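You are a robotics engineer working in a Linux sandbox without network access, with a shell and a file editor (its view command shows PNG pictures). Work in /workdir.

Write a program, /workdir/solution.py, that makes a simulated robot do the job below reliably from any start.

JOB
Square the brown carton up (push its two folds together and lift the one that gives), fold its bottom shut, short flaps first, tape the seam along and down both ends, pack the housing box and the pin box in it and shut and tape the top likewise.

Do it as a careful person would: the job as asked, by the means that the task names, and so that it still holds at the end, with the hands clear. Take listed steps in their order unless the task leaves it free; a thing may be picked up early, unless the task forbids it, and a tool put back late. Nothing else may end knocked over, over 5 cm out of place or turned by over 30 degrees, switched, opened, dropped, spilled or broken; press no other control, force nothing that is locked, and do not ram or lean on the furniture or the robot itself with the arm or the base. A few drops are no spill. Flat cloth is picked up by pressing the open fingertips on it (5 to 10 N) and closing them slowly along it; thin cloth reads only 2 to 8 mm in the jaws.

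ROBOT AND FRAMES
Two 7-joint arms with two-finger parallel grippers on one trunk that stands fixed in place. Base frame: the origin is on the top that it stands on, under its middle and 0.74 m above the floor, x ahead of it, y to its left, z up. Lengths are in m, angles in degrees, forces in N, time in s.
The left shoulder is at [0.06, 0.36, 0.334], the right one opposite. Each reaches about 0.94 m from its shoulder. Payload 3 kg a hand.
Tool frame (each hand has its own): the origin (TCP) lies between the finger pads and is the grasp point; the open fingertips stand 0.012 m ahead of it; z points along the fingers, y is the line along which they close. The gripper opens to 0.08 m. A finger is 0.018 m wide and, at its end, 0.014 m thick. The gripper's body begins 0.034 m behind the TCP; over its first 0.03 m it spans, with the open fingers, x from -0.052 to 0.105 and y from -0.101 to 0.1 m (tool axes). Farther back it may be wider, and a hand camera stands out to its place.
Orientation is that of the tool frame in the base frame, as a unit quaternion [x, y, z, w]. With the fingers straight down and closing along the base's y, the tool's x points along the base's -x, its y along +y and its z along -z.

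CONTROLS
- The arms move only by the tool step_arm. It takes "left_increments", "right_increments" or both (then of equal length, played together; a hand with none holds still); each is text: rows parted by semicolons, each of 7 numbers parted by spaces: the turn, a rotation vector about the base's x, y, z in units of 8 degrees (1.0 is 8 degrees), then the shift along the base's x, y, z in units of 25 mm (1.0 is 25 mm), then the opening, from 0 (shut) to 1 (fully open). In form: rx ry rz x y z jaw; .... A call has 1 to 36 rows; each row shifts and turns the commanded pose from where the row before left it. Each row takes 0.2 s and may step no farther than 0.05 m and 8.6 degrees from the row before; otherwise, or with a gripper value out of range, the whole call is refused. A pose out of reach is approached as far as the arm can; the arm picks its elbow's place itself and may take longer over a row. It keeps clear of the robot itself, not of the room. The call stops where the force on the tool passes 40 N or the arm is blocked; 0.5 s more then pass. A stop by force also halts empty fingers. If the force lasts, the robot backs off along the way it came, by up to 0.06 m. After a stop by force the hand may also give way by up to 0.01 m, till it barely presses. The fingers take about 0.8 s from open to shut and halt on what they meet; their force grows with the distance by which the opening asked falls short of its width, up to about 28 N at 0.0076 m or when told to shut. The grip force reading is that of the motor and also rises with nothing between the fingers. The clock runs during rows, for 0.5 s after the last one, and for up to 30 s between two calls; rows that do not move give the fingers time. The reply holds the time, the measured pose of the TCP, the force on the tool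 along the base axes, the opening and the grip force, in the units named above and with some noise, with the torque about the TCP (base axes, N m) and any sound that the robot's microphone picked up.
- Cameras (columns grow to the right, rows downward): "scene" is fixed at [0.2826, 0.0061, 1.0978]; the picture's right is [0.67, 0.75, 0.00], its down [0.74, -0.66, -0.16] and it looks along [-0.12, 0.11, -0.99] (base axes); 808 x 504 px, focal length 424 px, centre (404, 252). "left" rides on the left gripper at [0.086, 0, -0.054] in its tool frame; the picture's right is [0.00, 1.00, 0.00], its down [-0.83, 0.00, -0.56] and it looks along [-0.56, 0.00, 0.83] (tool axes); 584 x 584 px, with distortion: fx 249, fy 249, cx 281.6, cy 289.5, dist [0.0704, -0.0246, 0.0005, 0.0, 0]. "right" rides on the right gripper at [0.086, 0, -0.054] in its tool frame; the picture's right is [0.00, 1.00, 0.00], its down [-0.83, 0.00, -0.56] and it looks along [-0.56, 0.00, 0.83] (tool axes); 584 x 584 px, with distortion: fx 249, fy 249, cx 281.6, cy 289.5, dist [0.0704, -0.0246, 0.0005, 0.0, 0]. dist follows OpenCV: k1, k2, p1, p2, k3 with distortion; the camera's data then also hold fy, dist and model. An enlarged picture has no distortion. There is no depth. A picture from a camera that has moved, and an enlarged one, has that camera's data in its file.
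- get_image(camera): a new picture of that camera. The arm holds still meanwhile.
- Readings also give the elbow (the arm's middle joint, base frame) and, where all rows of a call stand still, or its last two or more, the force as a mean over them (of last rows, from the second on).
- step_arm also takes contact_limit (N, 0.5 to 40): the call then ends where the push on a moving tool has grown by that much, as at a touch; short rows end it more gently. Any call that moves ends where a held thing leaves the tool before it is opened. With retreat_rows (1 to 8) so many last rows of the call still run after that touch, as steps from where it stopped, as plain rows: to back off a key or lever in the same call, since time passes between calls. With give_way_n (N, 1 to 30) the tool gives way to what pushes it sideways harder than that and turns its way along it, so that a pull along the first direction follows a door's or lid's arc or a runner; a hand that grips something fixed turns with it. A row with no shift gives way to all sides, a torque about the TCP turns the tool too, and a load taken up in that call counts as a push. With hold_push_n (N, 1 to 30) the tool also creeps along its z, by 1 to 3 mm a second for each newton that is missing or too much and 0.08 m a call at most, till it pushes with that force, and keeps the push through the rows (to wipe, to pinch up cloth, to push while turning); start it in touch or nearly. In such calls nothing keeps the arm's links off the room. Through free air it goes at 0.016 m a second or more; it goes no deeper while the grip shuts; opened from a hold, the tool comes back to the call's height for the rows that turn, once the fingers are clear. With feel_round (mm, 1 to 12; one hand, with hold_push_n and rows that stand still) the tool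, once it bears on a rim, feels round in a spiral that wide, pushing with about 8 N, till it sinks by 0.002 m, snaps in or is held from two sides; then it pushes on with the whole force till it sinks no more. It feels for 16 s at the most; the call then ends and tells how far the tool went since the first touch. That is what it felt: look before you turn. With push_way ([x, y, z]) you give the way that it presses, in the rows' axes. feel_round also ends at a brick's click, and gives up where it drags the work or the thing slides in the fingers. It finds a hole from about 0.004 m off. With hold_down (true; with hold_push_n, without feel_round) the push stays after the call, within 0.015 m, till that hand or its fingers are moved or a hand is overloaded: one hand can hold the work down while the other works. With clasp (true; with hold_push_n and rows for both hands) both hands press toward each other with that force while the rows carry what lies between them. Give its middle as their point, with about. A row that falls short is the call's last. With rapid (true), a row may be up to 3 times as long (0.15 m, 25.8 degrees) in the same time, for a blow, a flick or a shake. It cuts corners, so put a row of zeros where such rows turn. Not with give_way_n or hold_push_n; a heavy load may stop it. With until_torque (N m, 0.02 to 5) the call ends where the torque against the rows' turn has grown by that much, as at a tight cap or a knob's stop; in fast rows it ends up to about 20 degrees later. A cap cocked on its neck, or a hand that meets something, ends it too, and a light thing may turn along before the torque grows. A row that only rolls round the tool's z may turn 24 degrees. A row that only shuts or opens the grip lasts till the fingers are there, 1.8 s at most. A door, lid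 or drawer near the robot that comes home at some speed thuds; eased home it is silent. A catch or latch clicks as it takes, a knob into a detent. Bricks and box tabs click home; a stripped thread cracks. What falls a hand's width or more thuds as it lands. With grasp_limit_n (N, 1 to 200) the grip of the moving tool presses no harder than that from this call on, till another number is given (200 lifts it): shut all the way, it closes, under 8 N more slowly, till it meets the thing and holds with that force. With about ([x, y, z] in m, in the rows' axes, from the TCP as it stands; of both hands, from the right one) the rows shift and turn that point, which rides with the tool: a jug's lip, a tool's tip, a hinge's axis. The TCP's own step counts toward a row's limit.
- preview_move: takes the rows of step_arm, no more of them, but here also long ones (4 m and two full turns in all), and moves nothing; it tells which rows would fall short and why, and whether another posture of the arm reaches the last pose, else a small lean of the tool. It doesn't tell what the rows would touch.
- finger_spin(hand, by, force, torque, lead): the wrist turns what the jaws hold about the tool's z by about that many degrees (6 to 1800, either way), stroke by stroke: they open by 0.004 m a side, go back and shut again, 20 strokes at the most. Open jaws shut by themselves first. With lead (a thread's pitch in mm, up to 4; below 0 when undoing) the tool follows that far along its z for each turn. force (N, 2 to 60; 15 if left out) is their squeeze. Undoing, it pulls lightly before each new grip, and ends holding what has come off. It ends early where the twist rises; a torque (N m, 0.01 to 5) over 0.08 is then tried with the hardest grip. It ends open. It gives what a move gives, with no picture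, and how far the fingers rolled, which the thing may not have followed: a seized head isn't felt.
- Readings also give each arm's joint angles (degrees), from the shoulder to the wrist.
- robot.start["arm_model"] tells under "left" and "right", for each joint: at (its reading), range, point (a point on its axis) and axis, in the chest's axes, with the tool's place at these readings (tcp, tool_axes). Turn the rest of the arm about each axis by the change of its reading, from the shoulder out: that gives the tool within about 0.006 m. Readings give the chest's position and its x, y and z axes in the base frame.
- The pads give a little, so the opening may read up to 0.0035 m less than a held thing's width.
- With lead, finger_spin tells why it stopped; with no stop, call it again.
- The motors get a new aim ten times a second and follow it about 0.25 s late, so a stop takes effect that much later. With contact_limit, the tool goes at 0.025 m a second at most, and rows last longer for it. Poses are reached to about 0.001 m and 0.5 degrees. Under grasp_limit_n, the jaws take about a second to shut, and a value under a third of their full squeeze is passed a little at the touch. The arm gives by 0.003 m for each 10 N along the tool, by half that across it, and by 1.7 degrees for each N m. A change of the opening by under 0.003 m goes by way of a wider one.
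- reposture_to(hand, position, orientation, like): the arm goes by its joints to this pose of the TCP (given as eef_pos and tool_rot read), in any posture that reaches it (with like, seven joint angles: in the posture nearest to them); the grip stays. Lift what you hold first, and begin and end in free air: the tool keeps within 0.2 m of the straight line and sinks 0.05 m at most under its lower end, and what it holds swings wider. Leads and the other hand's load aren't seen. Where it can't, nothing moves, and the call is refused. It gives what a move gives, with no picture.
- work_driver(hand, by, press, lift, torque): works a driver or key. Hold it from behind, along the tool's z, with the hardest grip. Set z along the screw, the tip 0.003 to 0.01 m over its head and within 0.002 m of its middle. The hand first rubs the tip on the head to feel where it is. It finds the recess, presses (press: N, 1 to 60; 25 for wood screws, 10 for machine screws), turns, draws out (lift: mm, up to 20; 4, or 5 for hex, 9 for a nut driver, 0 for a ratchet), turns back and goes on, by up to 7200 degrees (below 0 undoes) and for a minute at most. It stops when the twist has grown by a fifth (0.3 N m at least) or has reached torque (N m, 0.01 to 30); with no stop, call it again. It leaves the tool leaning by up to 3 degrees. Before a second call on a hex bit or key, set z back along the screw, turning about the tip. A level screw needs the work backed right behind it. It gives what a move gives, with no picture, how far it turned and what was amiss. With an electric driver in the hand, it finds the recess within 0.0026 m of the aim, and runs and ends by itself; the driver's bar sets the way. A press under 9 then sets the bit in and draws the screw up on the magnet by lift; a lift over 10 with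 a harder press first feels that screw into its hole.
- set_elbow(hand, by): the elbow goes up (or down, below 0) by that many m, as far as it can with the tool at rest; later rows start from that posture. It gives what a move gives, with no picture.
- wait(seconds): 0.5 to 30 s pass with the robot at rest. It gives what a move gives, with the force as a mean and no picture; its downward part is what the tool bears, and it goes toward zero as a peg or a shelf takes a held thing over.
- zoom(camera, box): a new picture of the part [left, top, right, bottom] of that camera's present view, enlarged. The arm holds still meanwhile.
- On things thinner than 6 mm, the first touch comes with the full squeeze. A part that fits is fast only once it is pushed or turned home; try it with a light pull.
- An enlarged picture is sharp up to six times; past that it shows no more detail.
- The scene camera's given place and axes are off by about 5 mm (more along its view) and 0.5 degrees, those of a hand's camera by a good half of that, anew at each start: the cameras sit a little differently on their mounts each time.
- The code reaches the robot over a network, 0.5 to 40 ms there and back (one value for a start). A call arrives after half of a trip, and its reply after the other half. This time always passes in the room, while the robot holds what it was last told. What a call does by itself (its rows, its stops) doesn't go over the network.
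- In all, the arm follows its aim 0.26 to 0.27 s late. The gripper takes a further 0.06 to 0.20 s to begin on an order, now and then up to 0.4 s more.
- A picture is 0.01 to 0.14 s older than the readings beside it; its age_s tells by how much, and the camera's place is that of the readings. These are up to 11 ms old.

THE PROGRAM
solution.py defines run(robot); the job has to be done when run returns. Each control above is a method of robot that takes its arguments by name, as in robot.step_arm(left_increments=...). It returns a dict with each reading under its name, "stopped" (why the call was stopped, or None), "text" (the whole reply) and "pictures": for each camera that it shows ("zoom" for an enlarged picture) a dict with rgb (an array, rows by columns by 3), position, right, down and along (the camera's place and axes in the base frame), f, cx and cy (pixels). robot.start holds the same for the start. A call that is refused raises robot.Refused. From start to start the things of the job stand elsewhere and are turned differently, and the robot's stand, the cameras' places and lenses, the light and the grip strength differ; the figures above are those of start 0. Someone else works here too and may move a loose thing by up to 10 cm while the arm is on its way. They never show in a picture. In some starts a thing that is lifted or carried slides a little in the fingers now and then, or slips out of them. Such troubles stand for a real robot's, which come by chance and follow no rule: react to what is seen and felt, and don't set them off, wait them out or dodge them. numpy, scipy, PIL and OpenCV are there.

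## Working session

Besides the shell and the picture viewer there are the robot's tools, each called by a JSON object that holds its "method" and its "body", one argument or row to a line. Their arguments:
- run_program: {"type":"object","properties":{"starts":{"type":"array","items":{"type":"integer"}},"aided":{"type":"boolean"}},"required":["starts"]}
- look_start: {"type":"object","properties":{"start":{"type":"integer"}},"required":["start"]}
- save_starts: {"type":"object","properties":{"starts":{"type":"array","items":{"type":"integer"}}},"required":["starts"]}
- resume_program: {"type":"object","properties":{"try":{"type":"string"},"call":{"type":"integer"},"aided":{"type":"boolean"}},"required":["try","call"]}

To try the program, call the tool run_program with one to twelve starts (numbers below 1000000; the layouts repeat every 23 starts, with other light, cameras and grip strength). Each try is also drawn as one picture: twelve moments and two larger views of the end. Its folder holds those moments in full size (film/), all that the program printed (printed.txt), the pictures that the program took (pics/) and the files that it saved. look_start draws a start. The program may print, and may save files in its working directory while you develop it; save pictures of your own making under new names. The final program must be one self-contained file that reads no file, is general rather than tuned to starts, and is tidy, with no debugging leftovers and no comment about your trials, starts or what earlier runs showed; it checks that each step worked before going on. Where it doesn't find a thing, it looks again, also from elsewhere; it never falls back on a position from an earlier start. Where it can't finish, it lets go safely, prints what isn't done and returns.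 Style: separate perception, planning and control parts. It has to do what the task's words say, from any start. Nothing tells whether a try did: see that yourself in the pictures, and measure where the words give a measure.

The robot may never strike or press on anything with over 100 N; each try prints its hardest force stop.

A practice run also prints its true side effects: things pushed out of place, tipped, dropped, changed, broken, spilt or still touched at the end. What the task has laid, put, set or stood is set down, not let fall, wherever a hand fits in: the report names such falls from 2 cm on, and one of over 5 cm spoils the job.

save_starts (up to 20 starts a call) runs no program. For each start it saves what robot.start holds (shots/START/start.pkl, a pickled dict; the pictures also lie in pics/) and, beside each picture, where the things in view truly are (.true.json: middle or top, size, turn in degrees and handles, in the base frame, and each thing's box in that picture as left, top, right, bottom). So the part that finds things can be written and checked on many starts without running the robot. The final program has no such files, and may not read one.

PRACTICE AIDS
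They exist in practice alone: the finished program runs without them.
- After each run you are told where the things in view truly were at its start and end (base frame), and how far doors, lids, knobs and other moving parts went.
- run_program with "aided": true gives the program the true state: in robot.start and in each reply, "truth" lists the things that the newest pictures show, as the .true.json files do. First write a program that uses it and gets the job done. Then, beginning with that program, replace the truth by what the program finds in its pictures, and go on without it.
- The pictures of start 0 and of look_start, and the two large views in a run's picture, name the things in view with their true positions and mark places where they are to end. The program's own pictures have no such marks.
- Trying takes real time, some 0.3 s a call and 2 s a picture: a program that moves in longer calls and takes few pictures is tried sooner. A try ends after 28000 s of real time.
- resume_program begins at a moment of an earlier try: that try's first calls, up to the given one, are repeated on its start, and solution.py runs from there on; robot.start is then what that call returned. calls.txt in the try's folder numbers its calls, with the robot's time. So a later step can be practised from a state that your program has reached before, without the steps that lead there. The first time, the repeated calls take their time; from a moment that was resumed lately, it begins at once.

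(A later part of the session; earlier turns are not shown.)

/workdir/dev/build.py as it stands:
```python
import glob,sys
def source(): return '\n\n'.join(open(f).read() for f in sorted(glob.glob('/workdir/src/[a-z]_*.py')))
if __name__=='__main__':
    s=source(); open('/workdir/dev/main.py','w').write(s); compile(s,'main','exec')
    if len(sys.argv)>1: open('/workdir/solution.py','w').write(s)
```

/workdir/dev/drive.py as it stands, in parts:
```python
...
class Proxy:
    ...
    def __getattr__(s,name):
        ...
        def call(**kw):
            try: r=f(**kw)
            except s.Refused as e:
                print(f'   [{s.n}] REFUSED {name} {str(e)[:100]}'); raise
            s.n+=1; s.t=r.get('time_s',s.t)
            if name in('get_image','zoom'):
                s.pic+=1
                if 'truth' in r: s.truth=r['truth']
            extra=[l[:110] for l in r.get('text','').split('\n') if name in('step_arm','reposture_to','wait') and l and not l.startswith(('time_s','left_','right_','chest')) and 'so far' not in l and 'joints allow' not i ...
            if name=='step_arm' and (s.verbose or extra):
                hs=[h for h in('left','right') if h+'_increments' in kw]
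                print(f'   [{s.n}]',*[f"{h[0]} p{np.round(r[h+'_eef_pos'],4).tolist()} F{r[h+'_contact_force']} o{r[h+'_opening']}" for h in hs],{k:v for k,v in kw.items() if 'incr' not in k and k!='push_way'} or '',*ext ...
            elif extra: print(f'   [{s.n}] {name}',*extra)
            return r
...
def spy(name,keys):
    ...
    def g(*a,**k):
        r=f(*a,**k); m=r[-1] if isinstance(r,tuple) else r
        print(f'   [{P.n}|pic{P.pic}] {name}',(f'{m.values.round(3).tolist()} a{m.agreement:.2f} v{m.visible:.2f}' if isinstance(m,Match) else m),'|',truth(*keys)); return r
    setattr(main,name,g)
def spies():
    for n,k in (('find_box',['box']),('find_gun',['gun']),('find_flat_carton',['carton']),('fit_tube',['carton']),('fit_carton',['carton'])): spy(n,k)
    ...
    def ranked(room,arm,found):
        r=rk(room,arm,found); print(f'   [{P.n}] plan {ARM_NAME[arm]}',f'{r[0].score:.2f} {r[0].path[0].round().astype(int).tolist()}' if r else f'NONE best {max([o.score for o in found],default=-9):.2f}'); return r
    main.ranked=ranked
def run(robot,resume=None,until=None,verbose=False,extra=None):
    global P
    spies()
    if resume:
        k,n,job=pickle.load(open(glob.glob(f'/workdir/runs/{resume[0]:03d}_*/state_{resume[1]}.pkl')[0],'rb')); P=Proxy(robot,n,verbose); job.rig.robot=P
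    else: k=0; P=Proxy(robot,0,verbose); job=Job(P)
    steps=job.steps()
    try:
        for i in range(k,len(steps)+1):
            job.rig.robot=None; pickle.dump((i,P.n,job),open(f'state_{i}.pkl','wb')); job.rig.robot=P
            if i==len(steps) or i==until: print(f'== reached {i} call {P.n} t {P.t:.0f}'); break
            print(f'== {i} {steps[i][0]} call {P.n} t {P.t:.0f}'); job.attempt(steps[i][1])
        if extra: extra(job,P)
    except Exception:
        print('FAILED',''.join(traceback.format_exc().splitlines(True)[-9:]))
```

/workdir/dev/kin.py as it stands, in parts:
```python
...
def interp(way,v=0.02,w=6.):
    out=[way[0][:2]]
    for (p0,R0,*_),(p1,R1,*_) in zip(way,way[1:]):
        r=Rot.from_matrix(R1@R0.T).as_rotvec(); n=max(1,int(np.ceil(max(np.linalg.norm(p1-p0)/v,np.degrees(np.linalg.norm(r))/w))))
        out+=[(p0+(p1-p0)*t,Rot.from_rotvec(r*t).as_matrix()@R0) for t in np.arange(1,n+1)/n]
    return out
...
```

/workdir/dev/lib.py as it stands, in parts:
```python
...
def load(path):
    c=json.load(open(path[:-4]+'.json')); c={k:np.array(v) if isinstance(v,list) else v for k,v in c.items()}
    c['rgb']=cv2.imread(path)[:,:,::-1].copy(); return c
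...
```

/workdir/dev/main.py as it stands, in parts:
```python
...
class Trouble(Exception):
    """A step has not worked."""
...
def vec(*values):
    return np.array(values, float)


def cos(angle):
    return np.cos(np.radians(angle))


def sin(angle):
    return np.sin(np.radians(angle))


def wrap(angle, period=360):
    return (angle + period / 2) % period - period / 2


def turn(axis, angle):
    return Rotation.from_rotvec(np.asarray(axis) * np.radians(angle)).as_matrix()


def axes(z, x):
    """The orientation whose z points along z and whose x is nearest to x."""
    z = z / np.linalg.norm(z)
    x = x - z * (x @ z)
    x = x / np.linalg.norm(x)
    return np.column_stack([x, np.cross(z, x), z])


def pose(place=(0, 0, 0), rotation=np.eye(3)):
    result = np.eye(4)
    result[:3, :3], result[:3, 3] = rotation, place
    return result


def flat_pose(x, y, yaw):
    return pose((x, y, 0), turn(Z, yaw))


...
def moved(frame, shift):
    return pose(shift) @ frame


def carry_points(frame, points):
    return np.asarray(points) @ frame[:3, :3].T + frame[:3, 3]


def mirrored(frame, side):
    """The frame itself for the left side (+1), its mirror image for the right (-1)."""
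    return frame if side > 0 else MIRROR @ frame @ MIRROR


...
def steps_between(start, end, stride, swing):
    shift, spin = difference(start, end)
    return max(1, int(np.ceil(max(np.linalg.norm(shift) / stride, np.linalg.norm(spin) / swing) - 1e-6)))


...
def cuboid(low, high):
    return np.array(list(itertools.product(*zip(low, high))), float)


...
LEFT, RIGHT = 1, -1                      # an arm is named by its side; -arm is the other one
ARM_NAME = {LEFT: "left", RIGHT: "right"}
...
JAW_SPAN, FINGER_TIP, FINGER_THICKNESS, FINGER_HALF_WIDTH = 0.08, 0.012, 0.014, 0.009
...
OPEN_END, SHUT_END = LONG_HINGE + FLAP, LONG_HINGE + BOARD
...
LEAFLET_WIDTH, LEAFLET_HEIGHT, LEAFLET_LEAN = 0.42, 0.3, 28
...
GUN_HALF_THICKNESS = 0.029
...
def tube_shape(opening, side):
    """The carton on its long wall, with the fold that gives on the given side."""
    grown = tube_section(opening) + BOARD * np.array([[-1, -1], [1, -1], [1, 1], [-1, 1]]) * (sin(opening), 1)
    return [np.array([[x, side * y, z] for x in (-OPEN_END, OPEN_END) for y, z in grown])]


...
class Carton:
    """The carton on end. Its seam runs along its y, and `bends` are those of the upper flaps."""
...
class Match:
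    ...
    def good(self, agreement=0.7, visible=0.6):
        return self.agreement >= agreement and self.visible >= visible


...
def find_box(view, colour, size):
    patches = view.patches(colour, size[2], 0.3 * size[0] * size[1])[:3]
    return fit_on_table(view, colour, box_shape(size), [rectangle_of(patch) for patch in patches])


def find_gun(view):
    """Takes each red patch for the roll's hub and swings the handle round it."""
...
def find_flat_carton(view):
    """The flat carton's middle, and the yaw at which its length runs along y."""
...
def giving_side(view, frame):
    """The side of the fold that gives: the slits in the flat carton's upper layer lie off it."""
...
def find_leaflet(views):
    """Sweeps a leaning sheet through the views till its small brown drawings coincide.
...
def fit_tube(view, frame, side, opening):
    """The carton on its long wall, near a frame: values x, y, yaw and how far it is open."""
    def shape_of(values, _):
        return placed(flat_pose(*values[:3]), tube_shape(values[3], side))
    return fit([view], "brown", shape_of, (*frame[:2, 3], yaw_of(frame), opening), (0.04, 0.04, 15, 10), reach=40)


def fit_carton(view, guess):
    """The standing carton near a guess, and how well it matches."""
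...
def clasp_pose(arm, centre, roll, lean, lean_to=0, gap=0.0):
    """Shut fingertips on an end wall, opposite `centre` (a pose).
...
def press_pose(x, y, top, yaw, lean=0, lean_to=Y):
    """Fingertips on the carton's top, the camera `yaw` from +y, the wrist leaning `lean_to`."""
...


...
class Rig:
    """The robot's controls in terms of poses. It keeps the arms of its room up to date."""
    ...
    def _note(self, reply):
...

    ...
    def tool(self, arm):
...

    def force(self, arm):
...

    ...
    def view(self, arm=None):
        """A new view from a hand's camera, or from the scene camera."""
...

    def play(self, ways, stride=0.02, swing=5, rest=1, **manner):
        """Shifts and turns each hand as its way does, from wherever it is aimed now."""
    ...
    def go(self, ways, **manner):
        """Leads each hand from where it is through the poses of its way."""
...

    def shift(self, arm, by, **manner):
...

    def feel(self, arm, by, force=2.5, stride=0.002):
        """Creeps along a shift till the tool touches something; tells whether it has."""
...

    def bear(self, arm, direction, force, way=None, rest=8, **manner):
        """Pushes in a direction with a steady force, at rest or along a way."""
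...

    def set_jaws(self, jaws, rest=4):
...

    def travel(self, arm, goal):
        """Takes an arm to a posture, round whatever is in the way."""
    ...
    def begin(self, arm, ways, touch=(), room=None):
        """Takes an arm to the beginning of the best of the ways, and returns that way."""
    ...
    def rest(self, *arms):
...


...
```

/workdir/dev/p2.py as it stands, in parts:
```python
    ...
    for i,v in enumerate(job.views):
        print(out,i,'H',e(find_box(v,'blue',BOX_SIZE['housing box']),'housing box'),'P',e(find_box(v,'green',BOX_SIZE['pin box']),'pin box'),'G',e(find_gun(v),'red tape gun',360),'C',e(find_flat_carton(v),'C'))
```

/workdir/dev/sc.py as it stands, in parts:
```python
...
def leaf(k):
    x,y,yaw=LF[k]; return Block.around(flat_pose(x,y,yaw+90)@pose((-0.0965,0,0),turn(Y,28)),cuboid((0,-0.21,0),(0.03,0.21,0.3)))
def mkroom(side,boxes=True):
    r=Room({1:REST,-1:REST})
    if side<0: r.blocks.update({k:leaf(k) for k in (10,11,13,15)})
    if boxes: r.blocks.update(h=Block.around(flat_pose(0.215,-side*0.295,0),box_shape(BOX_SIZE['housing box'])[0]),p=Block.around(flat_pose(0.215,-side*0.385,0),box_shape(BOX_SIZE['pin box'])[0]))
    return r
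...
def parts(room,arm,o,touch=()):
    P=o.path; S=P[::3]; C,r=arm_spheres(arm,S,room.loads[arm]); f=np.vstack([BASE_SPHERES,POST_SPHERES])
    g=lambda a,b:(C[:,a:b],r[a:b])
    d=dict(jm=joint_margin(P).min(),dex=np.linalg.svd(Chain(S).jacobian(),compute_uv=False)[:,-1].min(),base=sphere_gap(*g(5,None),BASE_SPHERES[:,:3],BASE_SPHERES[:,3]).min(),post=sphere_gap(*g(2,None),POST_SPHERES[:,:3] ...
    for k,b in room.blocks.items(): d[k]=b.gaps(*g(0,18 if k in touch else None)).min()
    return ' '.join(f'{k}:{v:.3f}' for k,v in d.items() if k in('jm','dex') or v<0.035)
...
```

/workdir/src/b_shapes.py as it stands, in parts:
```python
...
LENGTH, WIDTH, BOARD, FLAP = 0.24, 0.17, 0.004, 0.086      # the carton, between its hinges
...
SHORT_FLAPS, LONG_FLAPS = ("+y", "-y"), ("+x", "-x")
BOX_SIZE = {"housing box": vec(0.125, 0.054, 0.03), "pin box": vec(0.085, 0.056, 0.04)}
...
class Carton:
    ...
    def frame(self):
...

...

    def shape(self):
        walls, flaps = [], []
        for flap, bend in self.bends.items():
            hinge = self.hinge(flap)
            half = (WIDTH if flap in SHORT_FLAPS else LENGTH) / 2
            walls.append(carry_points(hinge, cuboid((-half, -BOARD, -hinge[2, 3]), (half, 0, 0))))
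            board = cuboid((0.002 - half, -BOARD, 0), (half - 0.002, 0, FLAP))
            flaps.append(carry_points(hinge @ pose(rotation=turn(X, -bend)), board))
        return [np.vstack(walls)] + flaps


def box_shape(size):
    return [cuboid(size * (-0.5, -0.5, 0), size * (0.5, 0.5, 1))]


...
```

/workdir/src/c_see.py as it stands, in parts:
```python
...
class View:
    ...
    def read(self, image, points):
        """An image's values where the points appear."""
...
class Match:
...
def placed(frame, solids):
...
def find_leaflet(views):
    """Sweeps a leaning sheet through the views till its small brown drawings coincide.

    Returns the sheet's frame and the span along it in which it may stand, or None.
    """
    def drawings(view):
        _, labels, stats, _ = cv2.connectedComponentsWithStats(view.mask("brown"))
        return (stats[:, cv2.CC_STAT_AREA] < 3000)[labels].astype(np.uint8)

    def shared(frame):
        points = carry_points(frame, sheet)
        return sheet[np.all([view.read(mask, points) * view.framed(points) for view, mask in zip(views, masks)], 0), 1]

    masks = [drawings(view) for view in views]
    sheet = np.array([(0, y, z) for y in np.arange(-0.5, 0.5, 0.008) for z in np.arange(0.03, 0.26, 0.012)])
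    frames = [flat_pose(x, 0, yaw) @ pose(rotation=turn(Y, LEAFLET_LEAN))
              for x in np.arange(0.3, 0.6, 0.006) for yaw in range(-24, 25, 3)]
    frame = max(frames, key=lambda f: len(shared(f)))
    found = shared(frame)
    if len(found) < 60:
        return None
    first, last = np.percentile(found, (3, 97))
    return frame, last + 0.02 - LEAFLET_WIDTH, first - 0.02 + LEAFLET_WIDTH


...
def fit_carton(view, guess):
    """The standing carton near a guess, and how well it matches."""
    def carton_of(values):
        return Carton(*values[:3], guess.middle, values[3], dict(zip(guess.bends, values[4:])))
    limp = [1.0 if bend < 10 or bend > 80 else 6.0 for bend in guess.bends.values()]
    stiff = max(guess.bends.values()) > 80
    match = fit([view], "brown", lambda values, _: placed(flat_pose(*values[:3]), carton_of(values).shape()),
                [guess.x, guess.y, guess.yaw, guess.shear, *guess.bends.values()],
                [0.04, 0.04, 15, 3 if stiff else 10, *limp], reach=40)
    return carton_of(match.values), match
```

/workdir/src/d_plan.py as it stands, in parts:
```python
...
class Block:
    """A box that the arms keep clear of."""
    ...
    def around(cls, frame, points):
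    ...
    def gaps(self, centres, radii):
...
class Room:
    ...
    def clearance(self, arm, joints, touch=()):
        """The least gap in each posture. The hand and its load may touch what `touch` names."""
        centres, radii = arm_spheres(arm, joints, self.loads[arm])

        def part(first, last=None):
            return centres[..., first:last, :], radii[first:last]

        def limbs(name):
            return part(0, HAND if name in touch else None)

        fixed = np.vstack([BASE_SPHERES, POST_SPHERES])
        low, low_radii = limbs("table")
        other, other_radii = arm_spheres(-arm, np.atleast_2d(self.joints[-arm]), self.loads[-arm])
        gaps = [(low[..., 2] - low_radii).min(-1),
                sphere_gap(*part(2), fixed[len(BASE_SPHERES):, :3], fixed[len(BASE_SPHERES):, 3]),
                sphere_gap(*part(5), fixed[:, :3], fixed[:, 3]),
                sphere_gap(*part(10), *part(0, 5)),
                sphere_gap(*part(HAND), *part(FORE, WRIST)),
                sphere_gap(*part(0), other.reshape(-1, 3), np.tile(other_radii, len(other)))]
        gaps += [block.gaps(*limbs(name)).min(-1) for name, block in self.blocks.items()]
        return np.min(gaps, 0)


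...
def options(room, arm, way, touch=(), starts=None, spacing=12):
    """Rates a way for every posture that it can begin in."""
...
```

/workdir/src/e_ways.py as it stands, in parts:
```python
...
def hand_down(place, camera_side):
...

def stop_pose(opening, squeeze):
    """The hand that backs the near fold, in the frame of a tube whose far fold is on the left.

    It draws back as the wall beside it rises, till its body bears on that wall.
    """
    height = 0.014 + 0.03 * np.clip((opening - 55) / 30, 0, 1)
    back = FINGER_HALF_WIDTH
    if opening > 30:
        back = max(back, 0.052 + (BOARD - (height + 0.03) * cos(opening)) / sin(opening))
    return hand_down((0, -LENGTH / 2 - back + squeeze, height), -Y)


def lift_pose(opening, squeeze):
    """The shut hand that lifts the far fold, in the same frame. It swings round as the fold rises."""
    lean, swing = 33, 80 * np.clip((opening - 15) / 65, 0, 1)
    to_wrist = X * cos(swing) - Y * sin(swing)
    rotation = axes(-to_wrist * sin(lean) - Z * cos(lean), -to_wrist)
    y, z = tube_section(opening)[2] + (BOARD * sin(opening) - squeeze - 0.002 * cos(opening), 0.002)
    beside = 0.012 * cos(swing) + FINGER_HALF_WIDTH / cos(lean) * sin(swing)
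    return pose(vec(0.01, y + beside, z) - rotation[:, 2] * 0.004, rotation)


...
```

```bash
cd /workdir; python3 - <<'E'
s=open('src/b_shapes.py').read()
a=s.index('    def shape(self):'); b=s.index('def box_shape')
s=s[:a]+'''    def boards(self):
        """The four walls, then the four upper flaps: each as a frame and its corners in that frame."""
        walls, flaps = [], []
        for flap, bend in self.bends.items():
            hinge = self.frame @ self.hinge(flap)
            half = (WIDTH if flap in SHORT_FLAPS else LENGTH) / 2
            walls.append((hinge, cuboid((-half, -BOARD, -hinge[2, 3]), (half, 0, 0))))
            flaps.append((hinge @ pose(rotation=turn(X, -bend)), cuboid((0.002 - half, -BOARD, 0), (half - 0.002, 0, FLAP))))
        return walls + flaps

    def shape(self):
        solids = [carry_points(*board) for board in self.boards()]
        return [np.vstack(solids[:4])] + solids[4:]


'''+s[b:]
open('src/b_shapes.py','w').write(s)
s=open('src/c_see.py').read()
s=s.replace("lambda values, _: placed(flat_pose(*values[:3]), carton_of(values).shape())","lambda values, _: carton_of(values).shape()")
s=s.replace("for yaw in range(-24, 25, 3)]","for yaw in range(-24, 25, 2)]")
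open('src/c_see.py','w').write(s)
s=open('src/d_plan.py').read()
s=s.replace("gaps += [block.gaps(*limbs(name)).min(-1) for name, block in self.blocks.items()]","gaps += [block.gaps(*limbs(name)).min(-1) for name, blocks in self.blocks.items() for block in blocks]")
open('src/d_plan.py','w').write(s)
s=open('src/e_ways.py').read()
s=s.replace("hand_down((0, -LENGTH / 2 - back + squeeze, height), -Y)","hand_down((0.05, -LENGTH / 2 - back + squeeze, height), -Y)").replace("vec(0.01, y + beside, z)","vec(0.04, y + beside, z)")
s=s.replace('''def stop_pose(''','''def raised(tool, height):
    return moved(tool, Z * height)


def box_ways(frame, size, goal, heights):
    """Ways to take a box by its narrow sides and set it on a goal: look, grip, lift, bring, set, leave."""
    ways = []
    for flip, goal_flip, height in itertools.product((0, 180), (0, 180), heights):
        grip = flat_pose(0, 0, flip) @ hand_down((-0.022, 0, size[2] - 0.008), X)
        pick, put = frame @ grip, goal @ flat_pose(0, 0, goal_flip) @ grip
        ways.append([raised(pick, 0.14), pick, raised(pick, height), raised(put, height - goal[2, 3]), put,
                     raised(put, max(0.08, height - goal[2, 3]))])
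    return ways


def drag_way(press, frames):
    """The tool comes down on a thing at `press` (in the thing's frame) and takes it through the frames."""
    tools = [frame @ press for frame in frames]
    return [raised(tools[0], 0.07), *tools, raised(tools[-1], 0.07)]


def stop_pose(''')
open('src/e_ways.py','w').write(s)
s=open('dev/sc.py').read()
s=s.replace("return Block.around(flat_pose(x,y,yaw+90)@pose((-0.0965,0,0),turn(Y,28)),cuboid((0,-0.21,0),(0.03,0.21,0.3)))","return [Block.around(flat_pose(x,y,yaw+90)@pose((-0.0965,0,0),turn(Y,28)),cuboid((0,-0.21,0),(0.03,0.21,0.3)))]")
s=s.replace("h=Block.around(flat_pose(0.215,-side*0.295,0),box_shape(BOX_SIZE['housing box'])[0]),p=Block.around(flat_pose(0.215,-side*0.385,0),box_shape(BOX_SIZE['pin box'])[0]))","h=[Block.around(flat_pose(0.215,-side*0.295,0),box_shape(BOX_SIZE['housing box'])[0])],p=[Block.around(flat_pose(0.215,-side*0.385,0),box_shape(BOX_SIZE['pin box'])[0])])")
s=s.replace("d[k]=b.gaps(*g(0,18 if k in touch else None)).min()","d[k]=min(x.gaps(*g(0,18 if k in touch else None)).min() for x in b)")
s+='''
import json
def layout(s):
    T={}
    for c in('scene','left','right'):
        for x in json.load(open(f'/workdir/shots/{s}/pics/000_{c}.true.json'))['things']: T[x['name']]=x
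    return T
def fr(t): return flat_pose(*t['centre'][:2],t['yaw'])
'''
open('dev/sc.py','w').write(s)
E
cd dev; python3 build.py; cat > s4.py <<'E'
from sc import *
for s in range(23):
    T=layout(s); side=1 if T['housing box']['centre'][1]<0 else -1
    r=mkroom(side,False)
    names=sorted(BOX_SIZE,key=lambda n:-T[n]['centre'][0])
    for n in names: r.blocks[n]=[Block.around(fr(T[n]),box_shape(BOX_SIZE[n])[0])]
    out=''
    for n,y in zip(names,(0.385,0.295)):
        g=flat_pose(0.215,-side*y,0); res=[]
        for arm in (side,-side):
            o=sorted([x for w in box_ways(fr(T[n]),BOX_SIZE[n],g,(0.055,)) for x in options(r,arm,w,(n,'table'))],key=lambda o:-o.score)
            res.append(f'{o[0].score:.2f} '+(parts(r,arm,o[0],(n,'table')).split(' ',2)[-1].split('htab')[0] if o[0].score<0.3 else '') if o else 'none')
        out+=f" | {n[0]} {T[n]['centre'][:2]} {wrap(T[n]['yaw'],180):.0f} {res}"
        r.blocks[n]=[Block.around(g,box_shape(BOX_SIZE[n])[0])]
    print(s,out)
E
time python3 s4.py
```

```text
0  | h [0.196, -0.172] -57 ['0.14 base:0.002', 'none'] | p [0.043, -0.122] -80 ['-0.25 base:0.001 post:-0.009 housing box:0.014', 'none']
1  | h [0.193, -0.101] -80 ['0.14 base:0.002', '-1.09 base:0.001 post:-0.014 self:-0.030'] | p [0.004, -0.161] -43 ['-0.75 base:-0.017 post:0.004 housing box:0.009', 'none']
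2  | p [0.215, 0.147] -77 ['0.19 base:0.007 housing box:0.019', '-1.11 base:0.007 post:0.009 self:-0.033'] | h [0.092, 0.176] 35 ['0.08 base:0.002 pin box:0.003', 'none']
3  | p [0.243, 0.132] -16 ['0.19 base:0.007 13:0.033', '-1.10 base:0.007 post:0.004 self:-0.033'] | h [0.066, 0.174] -23 ['-0.01 base:0.019 post:0.009 pin box:0.003', 'none']
4  | p [0.233, 0.165] -73 ['0.14 base:0.006', '-1.18 base:0.006 post:0.001 self:-0.034'] | h [0.105, 0.181] 84 ['-0.24 base:-0.007 pin box:0.003', 'none']
5  | p [0.343, 0.045] 42 ['-0.83 base:0.003 10:-0.029 11:-0.018 15:-0.022', '-1.10 base:0.007 post:0.015 self:-0.030 10:0.005 11:0.000 13:0.032 15:-0.018'] | h [0.067, 0.124] 80 ['0.10 base:0.003 post:0.006 pin box:0.003', 'none']
6  | h [0.196, -0.107] -76 ['0.15 base:0.004 pin box:0.025', '-1.08 base:0.002 post:-0.010 self:-0.032'] | p [0.072, -0.189] 25 ['0.07 base:0.018 post:0.024 housing box:0.014', 'none']
7  | h [0.198, -0.205] 14 ['-0.16 base:-0.005', 'none'] | p [0.045, -0.175] -75 ['-0.62 base:-0.019 post:0.013 housing box:0.014', 'none']
8  | h [0.197, -0.1] 80 ['0.13 base:0.002 pin box:0.024', '-1.09 base:0.002 post:-0.009 self:-0.033'] | p [0.054, -0.152] -4 ['0.29 base:0.019 post:0.011 housing box:0.014', 'none']
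9  | p [0.254, 0.135] 35 ['0.17 base:0.007', '-1.11 base:0.007 post:0.015 self:-0.032'] | h [0.114, 0.112] -84 ['0.10 base:0.017 post:0.025 pin box:0.003', '-0.90 base:0.019 post:-0.014 self:-0.025 pin box:0.003']
10  | p [0.229, 0.111] -54 ['0.19 base:0.007 13:0.030', '-1.11 base:0.006 post:-0.008 self:-0.032'] | h [0.036, 0.171] 66 ['-0.76 base:-0.021 post:-0.003 pin box:0.003', 'none']
11  | p [0.181, 0.184] -19 ['-0.19 base:-0.006', 'none'] | h [0.047, 0.132] 64 ['-0.07 base:-0.002 post:-0.000 pin box:0.003', 'none']
12  | p [0.218, 0.146] -64 ['0.19 base:0.006', '-1.11 base:0.007 post:0.006 self:-0.033'] | h [0.042, 0.162] -24 ['-0.42 base:0.018 post:-0.014 pin box:0.003', 'none']
13  | h [0.233, 0.171] -90 ['0.16 base:0.005', '-1.16 base:0.005 post:-0.023 self:-0.035'] | p [0.039, 0.197] -66 ['-0.83 base:-0.024 post:0.026 housing box:0.009', 'none']
14  | p [0.258, 0.1] -23 ['0.13 base:0.007', '-1.14 base:0.007 post:-0.019 self:-0.031'] | h [0.043, 0.137] 38 ['0.06 base:0.002 post:0.015 pin box:0.003', 'none']
15  | p [0.192, 0.217] -22 ['-0.19 base:-0.006 housing box:0.034', 'none'] | h [0.043, 0.199] 21 ['-1.25 base:-0.033 post:-0.007 pin box:0.003', 'none']
16  | h [0.182, -0.109] -86 ['0.09 base:0.002 pin box:0.014', '-1.03 base:-0.001 post:-0.003 self:-0.029 pin box:0.029'] | p [0.071, -0.166] 74 ['-0.38 base:-0.012 post:0.027 housing box:0.009', 'none']
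17  | h [0.164, -0.151] -64 ['-0.01 base:0.001 pin box:0.033', 'none'] | p [0.038, -0.199] 83 ['-0.88 base:-0.026 post:0.017 housing box:0.014', 'none']
18  | h [0.21, -0.087] -49 ['0.16 base:0.005 pin box:0.027', '-1.05 base:0.005 post:-0.001 self:-0.030 pin box:0.027'] | p [0.085, -0.151] -31 ['0.48 ', 'none']
19  | h [0.192, -0.162] -2 ['0.08 base:0.002', 'none'] | p [0.023, -0.137] 63 ['-0.48 base:-0.011 post:-0.003 housing box:0.014', 'none']
20  | h [0.183, -0.152] 82 ['0.05 base:0.002', 'none'] | p [0.004, -0.157] 14 ['-0.77 base:-0.024 post:-0.001 housing box:0.009', 'none']
21  | p [0.253, 0.108] 59 ['0.18 base:0.007 13:0.033 15:0.032 housing box:0.032', '-1.12 base:0.007 post:0.006 self:-0.032 15:0.032 housing box:0.032'] | h [0.12, 0.14] 3 ['0.10 base:0.022 post:0.032 pin box:0.003', 'none']
22  | h [0.204, -0.112] -36 ['0.16 base:0.005', '-1.04 base:0.005 post:0.004 self:-0.031'] | p [0.017, -0.173] 66 ['-0.76 base:-0.023 post:0.005 housing box:0.009', 'none']
real	0m10.944s
user	0m10.638s
sys	0m0.390s
```

```bash
cd /workdir
cat > src/g_job.py <<'E'
# ======================================================================================
# The job: keeping track of the things
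# ======================================================================================

GUN, CARTON = "tape gun", "carton"
FINDERS = {"housing box": lambda view: find_box(view, "blue", BOX_SIZE["housing box"]),
           "pin box": lambda view: find_box(view, "green", BOX_SIZE["pin box"]),
           GUN: lambda view: find_gun(view), CARTON: lambda view: find_flat_carton(view)}
EXTENTS = {**{name: box_shape(size)[0] for name, size in BOX_SIZE.items()},
           GUN: cuboid((-0.154, -0.063, 0), (0.154, 0.063, 2 * GUN_HALF_THICKNESS)),
           CARTON: cuboid((-OPEN_END, -(LENGTH + WIDTH) / 2, 0), (OPEN_END, (LENGTH + WIDTH) / 2, 3 * BOARD))}
WORK_X = 0.2                             # the carton is worked on here, between the arms and clear of the post


class Bench:
    """Knows where the things are, and looks for them."""

    def __init__(self, rig):
        self.rig, self.room, self.frames = rig, rig.room, {}

    def put(self, name, frame):
        self.frames[name] = frame
        self.room.blocks[name] = [Block.around(frame, EXTENTS[name])]

    def put_tube(self, frame, side, opening):
        self.room.blocks[CARTON] = [Block.around(frame, tube_shape(opening, side)[0])]

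    def put_carton(self, carton):
        self.room.blocks[CARTON] = [Block.around(*board) for board in carton.boards()]

    def view_from(self, arm, tools):
        self.rig.begin(arm, [[tool] for tool in tools])
        return self.rig.view(arm)

    def view_over(self, arm, place, height):
        sides = [turn(Z, yaw) @ X for yaw in range(0, 360, 45)]
        return self.view_from(arm, [hand_down(vec(*place[:2], height) + 0.02 * side, side) for side in sides])

    def overviews(self, arm):
        """A view ahead, and one over the arm's own side of the table."""
        return [self.view_from(arm, [hand_down((0.32, arm * 0.13, 0.52), -X)]),
                self.view_from(arm, [hand_down((0.27, arm * 0.36, 0.48), X)])]

    def pick_out(self, name, views):
        match = max(map(FINDERS[name], views), key=lambda m: m.agreement * m.visible)
        if match.good(0.6, 0.6):
            self.put(name, flat_pose(*match.values))
        return match.good(0.6, 0.6)

    def search(self, name, arms=(LEFT, RIGHT)):
        """Looks for a thing from place after place."""
        self.rig.rest(*arms)
        if self.pick_out(name, [self.rig.view()]):
            return
        for arm in arms:
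            for place in ((0.2, 0), (0.25, arm * 0.3), (0.2, arm * 0.6), (0, arm * 0.6), (0.45, arm * 0.3)):
                if self.pick_out(name, [self.view_over(arm, place, 0.45)]):
                    return
            self.rig.rest(arm)
        raise Trouble(f"the {name} is nowhere to be seen")

    def survey(self):
        views = []
        for arm in ARM_NAME:
            views += self.overviews(arm)
        leaflet = find_leaflet(views[::2])
        if leaflet:
            frame, first, last = leaflet
            self.room.blocks["leaflet"] = [Block.around(frame, cuboid((-0.008, first, 0), (0.05, last, LEAFLET_HEIGHT)))]
        for name in FINDERS:
            if not self.pick_out(name, views):
                self.search(name)
        votes = [giving_side(view, self.frames[CARTON]) for view in views]
        return LEFT if sum(votes) > 0 else RIGHT

    def approach(self, arm, name, ways_for, touch):
        """Brings a hand over a thing, looks at it from there, and returns the way for where it is."""
        for _ in range(4):
            before = self.frames[name]
            self.rig.begin(arm, ways_for(before), touch)
            if not self.pick_out(name, [self.rig.view(arm)]):
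                self.search(name)
                continue
            here = self.rig.tool(arm)
            near = [way for way in ways_for(self.frames[name]) if steps_between(here, way[0], 0.025, 12) == 1]
            found = [option for way in near
                     for option in options(self.room, arm, [here, *way], touch, self.room.joints[arm][None])]
            if ranked(self.room, arm, found):
                return ranked(self.room, arm, found)[0].way[1:]
        raise Trouble(f"the {name} is out of reach")


# ======================================================================================
# The job: its steps
# ======================================================================================

class Job:
    def __init__(self, robot):
        self.rig = Rig(robot)
        self.room, self.bench = self.rig.room, Bench(self.rig)
        self.side = self.tube = self.carton = None

    def steps(self):
        return [("look the table over", self.survey),
                ("set the boxes aside", self.park_boxes),
                ("draw the flat carton to the middle", self.draw_flat_carton),
                ("square the carton up", self.square_up),
                ("stand it bottom up", self.stand_up)]

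    def attempt(self, step):
        step()

    def survey(self):
        self.rig.go({arm: [raised(self.rig.tool(arm), 0.14)] for arm in ARM_NAME}, stride=0.04)
        self.rig.rest(LEFT, RIGHT)
        self.side = self.bench.survey()
        self.rig.rest(-self.side)

    # ---- the boxes

    def park_boxes(self):
        front_first = sorted(BOX_SIZE, key=lambda name: -self.bench.frames[name][0, 3])
        for name, y in zip(front_first, (0.39, 0.29)):
            self.carry_box(name, flat_pose(0.24, -self.side * y, 0), 0.05)

    def drag(self, arm, way, force=6):
        """Follows a drag way with the fingertips pressed on the thing."""
        rig = self.rig
        rig.go({arm: [way[0], raised(way[1], 0.012)]}, stride=0.01)
        if not rig.feel(arm, -Z * 0.02):
            raise Trouble("the fingertips found nothing to drag")
        rig.bear(arm, -Z, force)
        rig.bear(arm, -Z, force, way[1:-1], rest=1, stride=0.01, swing=2.5)
        rig.shift(arm, Z * 0.07)

    def carry_box(self, name, goal, height):
        rig, arm, size, touch = self.rig, self.side, BOX_SIZE[name], (name, "table")

        def grip_ways(frame):
            return box_ways(frame, size, goal, (height,))

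        def drag_ways(frame):
            start = flat_pose(*frame[:2, 3], 0)
            out = flat_pose(WORK_X, np.clip(start[1, 3], -0.15, 0.15), 0)
            return [drag_way(press_pose(0, 0, size[2], yaw, lean, X), [start, out])
                    for yaw in (0, 180) for lean in (0, 20)]

        found = [option for way in grip_ways(self.bench.frames[name]) for option in options(self.room, arm, way, touch)]
        if max((option.score for option in found), default=0) < 0.35:
            way = self.bench.approach(arm, name, drag_ways, touch)
            rig.set_jaws({arm: 0})
            self.drag(arm, way)
            self.bench.put(name, moved(self.bench.frames[name], way[-2][:3, 3] - way[1][:3, 3]))
        rig.set_jaws({arm: JAW_SPAN - 0.004})
        above, pick, lifted, over, put, away = self.bench.approach(arm, name, grip_ways, touch)
        rig.go({arm: [above, raised(pick, 0.045)]})
        if rig.go({arm: [pick]}, stride=0.005, contact_limit=6):
            raise Trouble(f"a finger met something beside the {name}")
        rig.set_jaws({arm: 0}, rest=6)
        if abs(rig.opening(arm) + 0.002 - size[1]) > 0.005:
            raise Trouble(f"the fingers missed the {name}")
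        rig.go({arm: [lifted, over, raised(put, 0.012)]}, stride=0.015)
        if not rig.feel(arm, -Z * 0.02):
            raise Trouble(f"the {name} found no ground")
        rig.set_jaws({arm: JAW_SPAN - 0.004})
        self.bench.put(name, goal)
        rig.go({arm: [away]})

    # ---- squaring up

    def find_tube(self, arm, opening):
        """Looks at the carton on its long wall, and tells how far it is open."""
        middle = carry_points(self.tube, tube_shape(opening, self.side)[0].mean(0))
        match = fit_tube(self.bench.view_over(arm, middle, 0.36 + 2 * middle[2]), self.tube, self.side, opening)
        if not match.good():
            raise Trouble("the carton is not where it was left")
        self.tube = flat_pose(*match.values[:3])
        self.bench.put_tube(self.tube, self.side, match.values[3])
        return match.values[3]

    def draw_flat_carton(self):
        side, arm, bench = self.side, self.side, self.bench
        goal = flat_pose(WORK_X, side * (WIDTH / 2 - 0.06), 0)
        for _ in range(4):
            if not bench.pick_out(CARTON, [bench.view_over(arm, bench.frames[CARTON][:2, 3] + (0.06, 0), 0.36)]):
                bench.search(CARTON)
            frame = bench.frames[CARTON]
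            if steps_between(frame, goal, 0.012, 3) == 1:
                self.tube = frame @ pose(-Y * side * WIDTH / 2)
                return
            frames = [frame, flat_pose(WORK_X, 0.6 * frame[1, 3] + 0.4 * goal[1, 3], 0), goal]
            self.rig.set_jaws({arm: JAW_SPAN})
            self.drag(arm, self.rig.begin(arm, [drag_way(press_pose(x, -side * y, 3 * BOARD, yaw), frames) for x in (0, 0.05)
                                                for y in (0.05, 0.11) for yaw in range(0, 360, 90)], (CARTON, "table")))
            bench.put(CARTON, goal)
        raise Trouble("the flat carton does not come to the middle")

    def square_up(self):
        rig, side = self.rig, self.side

        def ways(*stations):
            return {arm: [self.tube @ mirrored(hand(*station), side) for station in stations]
                    for arm, hand in ((-side, stop_pose), (side, lift_pose))}

        plan = ways((2, -0.015), *((opening, 0) for opening in range(2, 93, 10)))
        for arm, way in plan.items():
            rig.begin(arm, [[raised(way[0], 0.05), *way]], (CARTON, "table"))
        rig.set_jaws({-side: 0.06, side: 0})
        rig.go({arm: [raised(way[0], 0.02)] for arm, way in plan.items()})
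        if rig.go({arm: way[:1] for arm, way in plan.items()}, stride=0.004, contact_limit=8):
            raise Trouble("a hand came down on the carton")
        squeeze = 0.002
        rig.go(ways((2, squeeze)), stride=0.004, rest=3)
        while (force := side * rig.force(side)[1]) < 21:
            if squeeze > 0.016:
                raise Trouble("the hands found no carton between them")
            step = np.clip((24 - force) / 5000, 0.0005, 0.003)
            rig.play(ways((2, squeeze), (2, squeeze + step)), rest=3)
            squeeze += step
        stations = [(opening, squeeze - np.interp(opening, (5, 10, 20, 30, 40), (0, 0.0005, 0.002, 0.004, 0.005)))
                    for opening in (2, 5, 10, 20, 30, 40, 50, 60, 70, 80, 93)]
        for leg in zip(stations, stations[1:]):
            rig.play(ways(*leg), stride=0.005, rest=3)
            if leg[1][0] > 25 and side * rig.force(side)[1] > 25:
                raise Trouble("the fold does not give")
        rig.shift(side, 0.04 * Z + 0.02 * side * Y, stride=0.005)
        rig.shift(-side, -0.025 * side * Y, stride=0.005)
        self.bench.put_tube(self.tube, side, 90)
        rig.rest(side)
        if abs(self.find_tube(-side, 90) - 90) > 12:
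            raise Trouble("the carton does not stay square")

    # ---- turning it over

    def clasp(self, stations):
        """Takes the carton between the fingertips through stations (centre, roll, lean, lean_to)."""
        rig = self.rig

        def hands(station, gap=0.0):
            return {arm: [clasp_pose(arm, *station, gap=gap)] for arm in ARM_NAME}

        ways = {arm: [clasp_pose(arm, *station) for station in stations] for arm in ARM_NAME}
        for arm, way in ways.items():
            rig.begin(arm, [hands(stations[0], 0.03)[arm] + way + hands(stations[-1], 0.03)[arm]], (CARTON,))
        rig.set_jaws(dict.fromkeys(ARM_NAME, 0))
        rig.go(hands(stations[0], 0.002), stride=0.005)
        rig.go({arm: [] for arm in ARM_NAME}, rest=10, clasp=True, hold_push_n=10)
        rig.play(ways, stride=0.01, clasp=True, hold_push_n=10)
        rig.go({arm: [moved(rig.tool(arm), arm * Y * 0.03)] for arm in ARM_NAME}, stride=0.004)

    def stand_up(self):
        start, air, end = raised(self.tube, WIDTH / 2 + BOARD), pose((0.235, 0, 0.19)), pose((WORK_X, 0, OPEN_END))
        roll = 97 * self.side
        self.clasp([(start, 0, 26, 0), (raised(start, 0.03), 0, 26, 0)]
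                   + [(air, part, 26, 0) for part in np.linspace(0, roll, 11)]
                   + [(raised(end, 0.02), roll, 26, 0), (end, roll, 26, 0)])
        self.carton = Carton(WORK_X, 0, 0, OPEN_END)
        self.bench.put_carton(self.carton)
        self.rig.rest(self.side)
        self.find_carton(-self.side)

    def find_carton(self, arm):
        carton = self.carton
        carton, match = fit_carton(self.bench.view_over(arm, (carton.x, carton.y), carton.middle + OPEN_END + 0.17), carton)
        if not match.good():
            raise Trouble("the carton is not where it was left")
        self.carton = carton
        self.bench.put_carton(carton)
        return carton
E
python3 dev/build.py; cat > solution.py <<'E'
import sys; sys.path.insert(0,'/workdir/dev')
import drive
def run(robot): drive.run(robot)
E
python3 - <<'E'
s=open('/workdir/dev/drive.py').read()
s=s.replace("""        r=f(*a,**k); m=r[-1] if isinstance(r,tuple) else r
""","""        r=f(*a,**k); m=r[-1] if isinstance(r,tuple) else r
        if QUIET[0]: return r
        if name=='find_box': keys[:]=[{'blue':'housing','green':'pin box'}[a[1]]]
""").replace("P=None\n","P=None; QUIET=[False]\n",1).replace("job.attempt(steps[i][1])","QUIET[0]=i==0; job.attempt(steps[i][1])")
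s=s.replace("r=rk(room,arm,found); print(","r=rk(room,arm,found)\n        if not r or r[0].score<0.5: print(").replace("default=-9):.2f}'); return r","default=-9):.2f}')\n        return r")
s=s.replace("if name=='step_arm' and (s.verbose or extra):","if name=='step_arm' and (s.verbose or [e for e in extra if 'as much as' not in e]):").replace("elif extra: print","elif extra and name!='step_arm': print").replace("l[:110]","l[:130]")
open('/workdir/dev/drive.py','w').write(s)
E
```

```text
(no output)
```

{"method": "run_program", "body": {
  "starts": [0,15],
  "aided": true
}}

```text
start 0: the program ran to its end; ended at 57 s after 33 calls; force stops 0; side effects: dp housings is still touched; picture: runs/047_start0/film.png
truly, at the start (base frame, m): housing box middle [0.196, -0.172, 0.015], turned -57.0 degrees; brown carton inside top [0.16, 0.165, 0.089], turned 90.0 degrees; pin box middle [0.043, -0.122, 0.02], turned -80.0 degrees; brown carton back bottom flap middle [0.209, 0.335, 0.012], turned to 0.0 degrees (shut 90.0, open 0.0)
truly, at the end (base frame, m): housing box middle [0.205, -0.212, 0.047], turned -46.0 degrees; brown carton inside top [0.16, 0.165, 0.089], turned 90.0 degrees; pin box middle [0.043, -0.122, 0.02], turned -80.0 degrees; brown carton left bottom flap middle [0.205, 0.13, 0.009], turned to 0.0 degrees (shut 90.0, open 0.0); brown carton left wall middle [0.115, 0.13, 0.009], turned to 2.0 degrees (shut 90.0, open 0.0); brown carton front bottom flap middle [0.209, 0.165, 0.002], turned to 0.0 degrees (shut 90.0, open 0.0); brown carton left top flap middle [0.025, 0.13, 0.009], turned to 0.0 degrees (shut 90.0, open 0.0); brown carton front top flap middle [0.021, 0.165, 0.002], turned to 0.0 degrees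 (shut 90.0, open 0.0)
truly, parts that move: brown carton back bottom flap turns from 90 (shut) to 0 (open) degrees: 0 at the start, 0 to 0 on the way, 0 at the end; brown carton front bottom flap turns from 90 (shut) to 0 (open) degrees: 0 at the start, 0 to 0 on the way, 0 at the end; brown carton left bottom flap turns from 90 (shut) to 0 (open) degrees: 0 at the start, 0 to 0 on the way, 0 at the end; brown carton back wall turns from 90 (shut) to 0 (open) degrees: 178 at the start, 178 to 178 on the way, 178 at the end; brown carton left wall turns from 90 (shut) to 0 (open) degrees: 2 at the start, 2 to 2 on the way, 2 at the end; brown carton left top flap turns from 90 (shut) to 0 (open) degrees: 0 at the start, 0 to 0 on the way, 0 at the end; brown carton front top flap turns from 90 (shut) to 0 (open) degrees: 0 at the start, 0 to 0 on the way, 0 at the end
== 0 look the table over call 0 t 0
== 1 set the boxes aside call 21 t 34
   [28|pic5] find_box [0.198, -0.171, 122.616] a1.00 v1.00 | housingbox:[0.196, -0.172, 0.015],-57.0
   [32] l p[0.2195, -0.2287, 0.0723] F[0.7, 0.6, -0.6] o0.0529  left hand out of reach, approached as far as the arm can: row 7 (row 7: the arm would meet the robot's body; short by 0.005 m and 
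FAILED   File "/workdir/dev/main.py", line 1064, in attempt
    step()
    ~~~~^^
  File "/workdir/dev/main.py", line 1077, in park_boxes
    self.carry_box(name, flat_pose(0.24, -self.side * y, 0), 0.05)
    ~~~~~~~~~~~~~~^^^^^^^^^^^^^^^^^^^^^^^^^^^^^^^^^^^^^^^^^^^^^^^^
  File "/workdir/dev/main.py", line 1117, in carry_box
    raise Trouble(f"the {name} found no ground")
main.Trouble: the housing box found no ground

start 15: the program ran to its end; ended at 74 s after 41 calls; force stops 0; side effects: dp pins is still touched; picture: runs/047_start15/film.png
truly, at the start (base frame, m): housing box middle [0.043, 0.199, 0.015], turned -159.0 degrees; brown carton inside top [0.124, -0.112, 0.089], turned -80.0 degrees; pin box middle [0.192, 0.217, 0.02], turned -22.0 degrees; leaflet middle [0.49, -0.091, 0.133], turned -76.0 degrees; brown carton back top flap middle [0.289, -0.256, 0.012], turned to 0.0 degrees (shut 90.0, open 0.0); clipboard middle [0.5, 0.38, 0.009], turned -84.0 degrees; red tape gun middle [0.246, -0.492, 0.029], turned 3.0 degrees; brown carton back wall middle [0.196, -0.272, 0.012], turned to 178.0 degrees (shut 90.0, open 0.0); brown carton front top flap middle [0.26, -0.088, 0.002], turned to 0.0 degrees (shut 90.0, open 0.0); brown carton left top flap middle [0.25, -0.054, 0.009], turned to 0.0 degrees (shut 90.0, open 0.0)
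truly, at the end (base frame, m): brown carton middle [0.168, -0.104, 0.002], turned -80.0 degrees; housing box middle [0.043, 0.199, 0.015], turned -159.0 degrees; brown carton inside top [0.124, -0.112, 0.089], turned -80.0 degrees; pin box middle [0.211, 0.23, 0.034], turned -87.0 degrees; brown carton left top flap middle [0.25, -0.054, 0.009], turned to 0.0 degrees (shut 90.0, open 0.0); brown carton left wall middle [0.162, -0.069, 0.009], turned to 2.0 degrees (shut 90.0, open 0.0); clipboard middle [0.5, 0.38, 0.009], turned -84.0 degrees; brown carton front top flap middle [0.26, -0.088, 0.002], turned to 0.0 degrees (shut 90.0, open 0.0); brown carton left bottom flap middle [0.073, -0.085, 0.009], turned to 0.0 degrees (shut 90.0, open 0.0); brown carton front bottom flap middle [0.075, -0.12, 0.002], turned to 0.0 degrees (shut 90.0, open 0.0); leaflet middle [0.49, -0.091, 0.133], turned -76.0 degrees
truly, parts that move: brown carton back top flap turns from 90 (shut) to 0 (open) degrees: 0 at the start, 0 to 0 on the way, 0 at the end; brown carton back wall turns from 90 (shut) to 0 (open) degrees: 178 at the start, 178 to 178 on the way, 178 at the end; brown carton front top flap turns from 90 (shut) to 0 (open) degrees: 0 at the start, 0 to 0 on the way, 0 at the end; brown carton left top flap turns from 90 (shut) to 0 (open) degrees: 0 at the start, 0 to 0 on the way, 0 at the end; brown carton left wall turns from 90 (shut) to 0 (open) degrees: 2 at the start, 2 to 2 on the way, 2 at the end; brown carton left bottom flap turns from 90 (shut) to 0 (open) degrees: 0 at the start, 0 to 0 on the way, 0 at the end; brown carton front bottom flap turns from 90 (shut) to 0 (open) degrees: 0 at the start, 0 to 0 on the way, 0 at the end
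== 0 look the table over call 0 t 0
== 1 set the boxes aside call 20 t 34
   [23|pic5] find_box [0.194, 0.215, 157.597] a0.74 v1.00 | pinbox:[0.192, 0.217, 0.02],-22.0
   [35|pic6] find_box [0.195, 0.153, 158.493] a1.00 v1.00 | pinbox:[0.199, 0.153, 0.02],-22.0
   [35] plan right 0.49 [0, 58, 84, 125, -66, 67, -39]
   [35] plan right 0.49 [0, 58, 84, 125, -66, 67, -39]
   [39] r p[0.2103, 0.2561, 0.0815] F[0.4, -0.3, -3.2] o0.0559  right hand out of reach, approached as far as the arm can: row 18 (row 18: the arm would meet the robot's body; short by 0.006 m a
   [40] r p[0.2108, 0.256, 0.063] F[0.5, -0.7, -2.5] o0.0559  right hand out of reach, approached as far as the arm can: row 2 (row 2: the arm would meet the robot's body; short by 0.006 m and
FAILED   File "/workdir/dev/main.py", line 1064, in attempt
    step()
    ~~~~^^
  File "/workdir/dev/main.py", line 1077, in park_boxes
    self.carry_box(name, flat_pose(0.24, -self.side * y, 0), 0.05)
    ~~~~~~~~~~~~~~^^^^^^^^^^^^^^^^^^^^^^^^^^^^^^^^^^^^^^^^^^^^^^^^
  File "/workdir/dev/main.py", line 1117, in carry_box
    raise Trouble(f"the {name} found no ground")
main.Trouble: the pin box found no ground
```

```bash
cd /workdir; ls runs/047_start0/film | tail -3; python3 - <<'E'
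import cv2,glob,numpy as np
ims=[cv2.imread(sorted(glob.glob(f'/workdir/runs/047_start{s}/film/*.png'))[-1]) for s in (0,15)]
a=cv2.imread('/workdir/runs/047_start0/film.png'); print(a.shape,[i.shape for i in ims])
h=a.shape[0]; cv2.imwrite('/workdir/view/a.png',a[int(h*0.55):])
E
```

```text
09_47s.png
10_54s.png
11_57s.png
(1000, 1280, 3) [(400, 640, 3), (400, 640, 3)]
```

View /workdir/view/a.png

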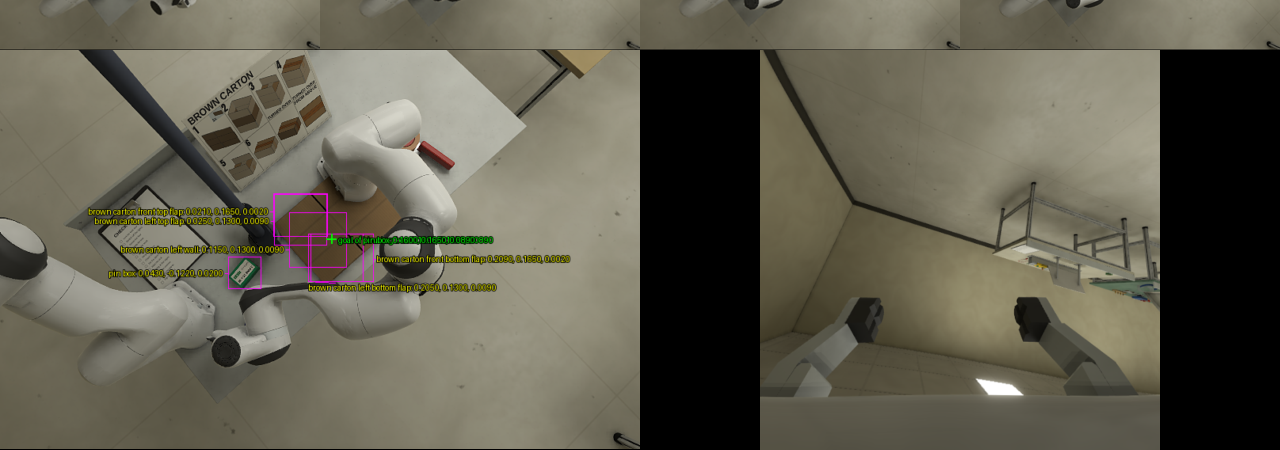

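```bash
cd /workdir; cat > solution.py <<'E'
import sys; sys.path.insert(0,'/workdir/dev')
import drive,pickle
from main import *
def run(robot):
    rig=Rig(robot); rig.go({arm: [raised(rig.tool(arm), 0.14)] for arm in ARM_NAME}, stride=0.04); rig.rest(LEFT,RIGHT)
    rig.room.blocks['things']=[Block.around(np.eye(4),cuboid((-0.1,-0.6,0),(0.3,0.6,0.02))),Block.around(np.eye(4),cuboid((-0.4,-0.6,0),(-0.1,0.6,0.28)))]
    rg=np.random.default_rng(1); out=[]
    for k in range(75):
        kind=('other','other','own','post','other')[k%5]; tgt={'other':vec(0.06,-0.36,0),'own':vec(0.06,0.36,0),'post':vec(0,0,0)}[kind]
        a=rg.uniform(*{'other':(0,70),'own':(-100,100),'post':(-30,60)}[kind]); u=vec(cos(a),sin(a),0); z=rg.choice([0.07,0.07,0.12,0.2,0.3])
        R=turn(np.cross(Z,turn(Z,rg.uniform(0,360))@X),rg.choice([0,0,30,60]))@turn(Z,rg.uniform(0,360))@axes(-Z,X)
        T=pose(tgt+u*{'other':0.33,'own':0.33,'post':0.25}[kind]+Z*z,R)
        o=[x for x in options(rig.room,LEFT,[T,moved(T,-u*0.1)],('things',)) if x.score>0.3]
        if not o: continue
        o=o[rg.integers(len(o))]
        try: rig.travel(LEFT,o.path[0])
        except Trouble: print('no way'); continue
        r=robot.step_arm(left_increments='; '.join([f'0 0 0 {-u[0]*0.28:.4f} {-u[1]*0.28:.4f} 0 1']*36),contact_limit=10); rig._note(r)
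        t=[l for l in r['text'].split('\n') if 'out of reach' in l or 'stopped' in l]
        out.append((kind,dict(rig.room.joints),t))
        if len(out)<3: print(t)
        try: rig.go({LEFT:[T]})
        except Trouble as e: print(e)
    pickle.dump(out,open('probe.pkl','wb'))
E
```

```text
(no output)
```

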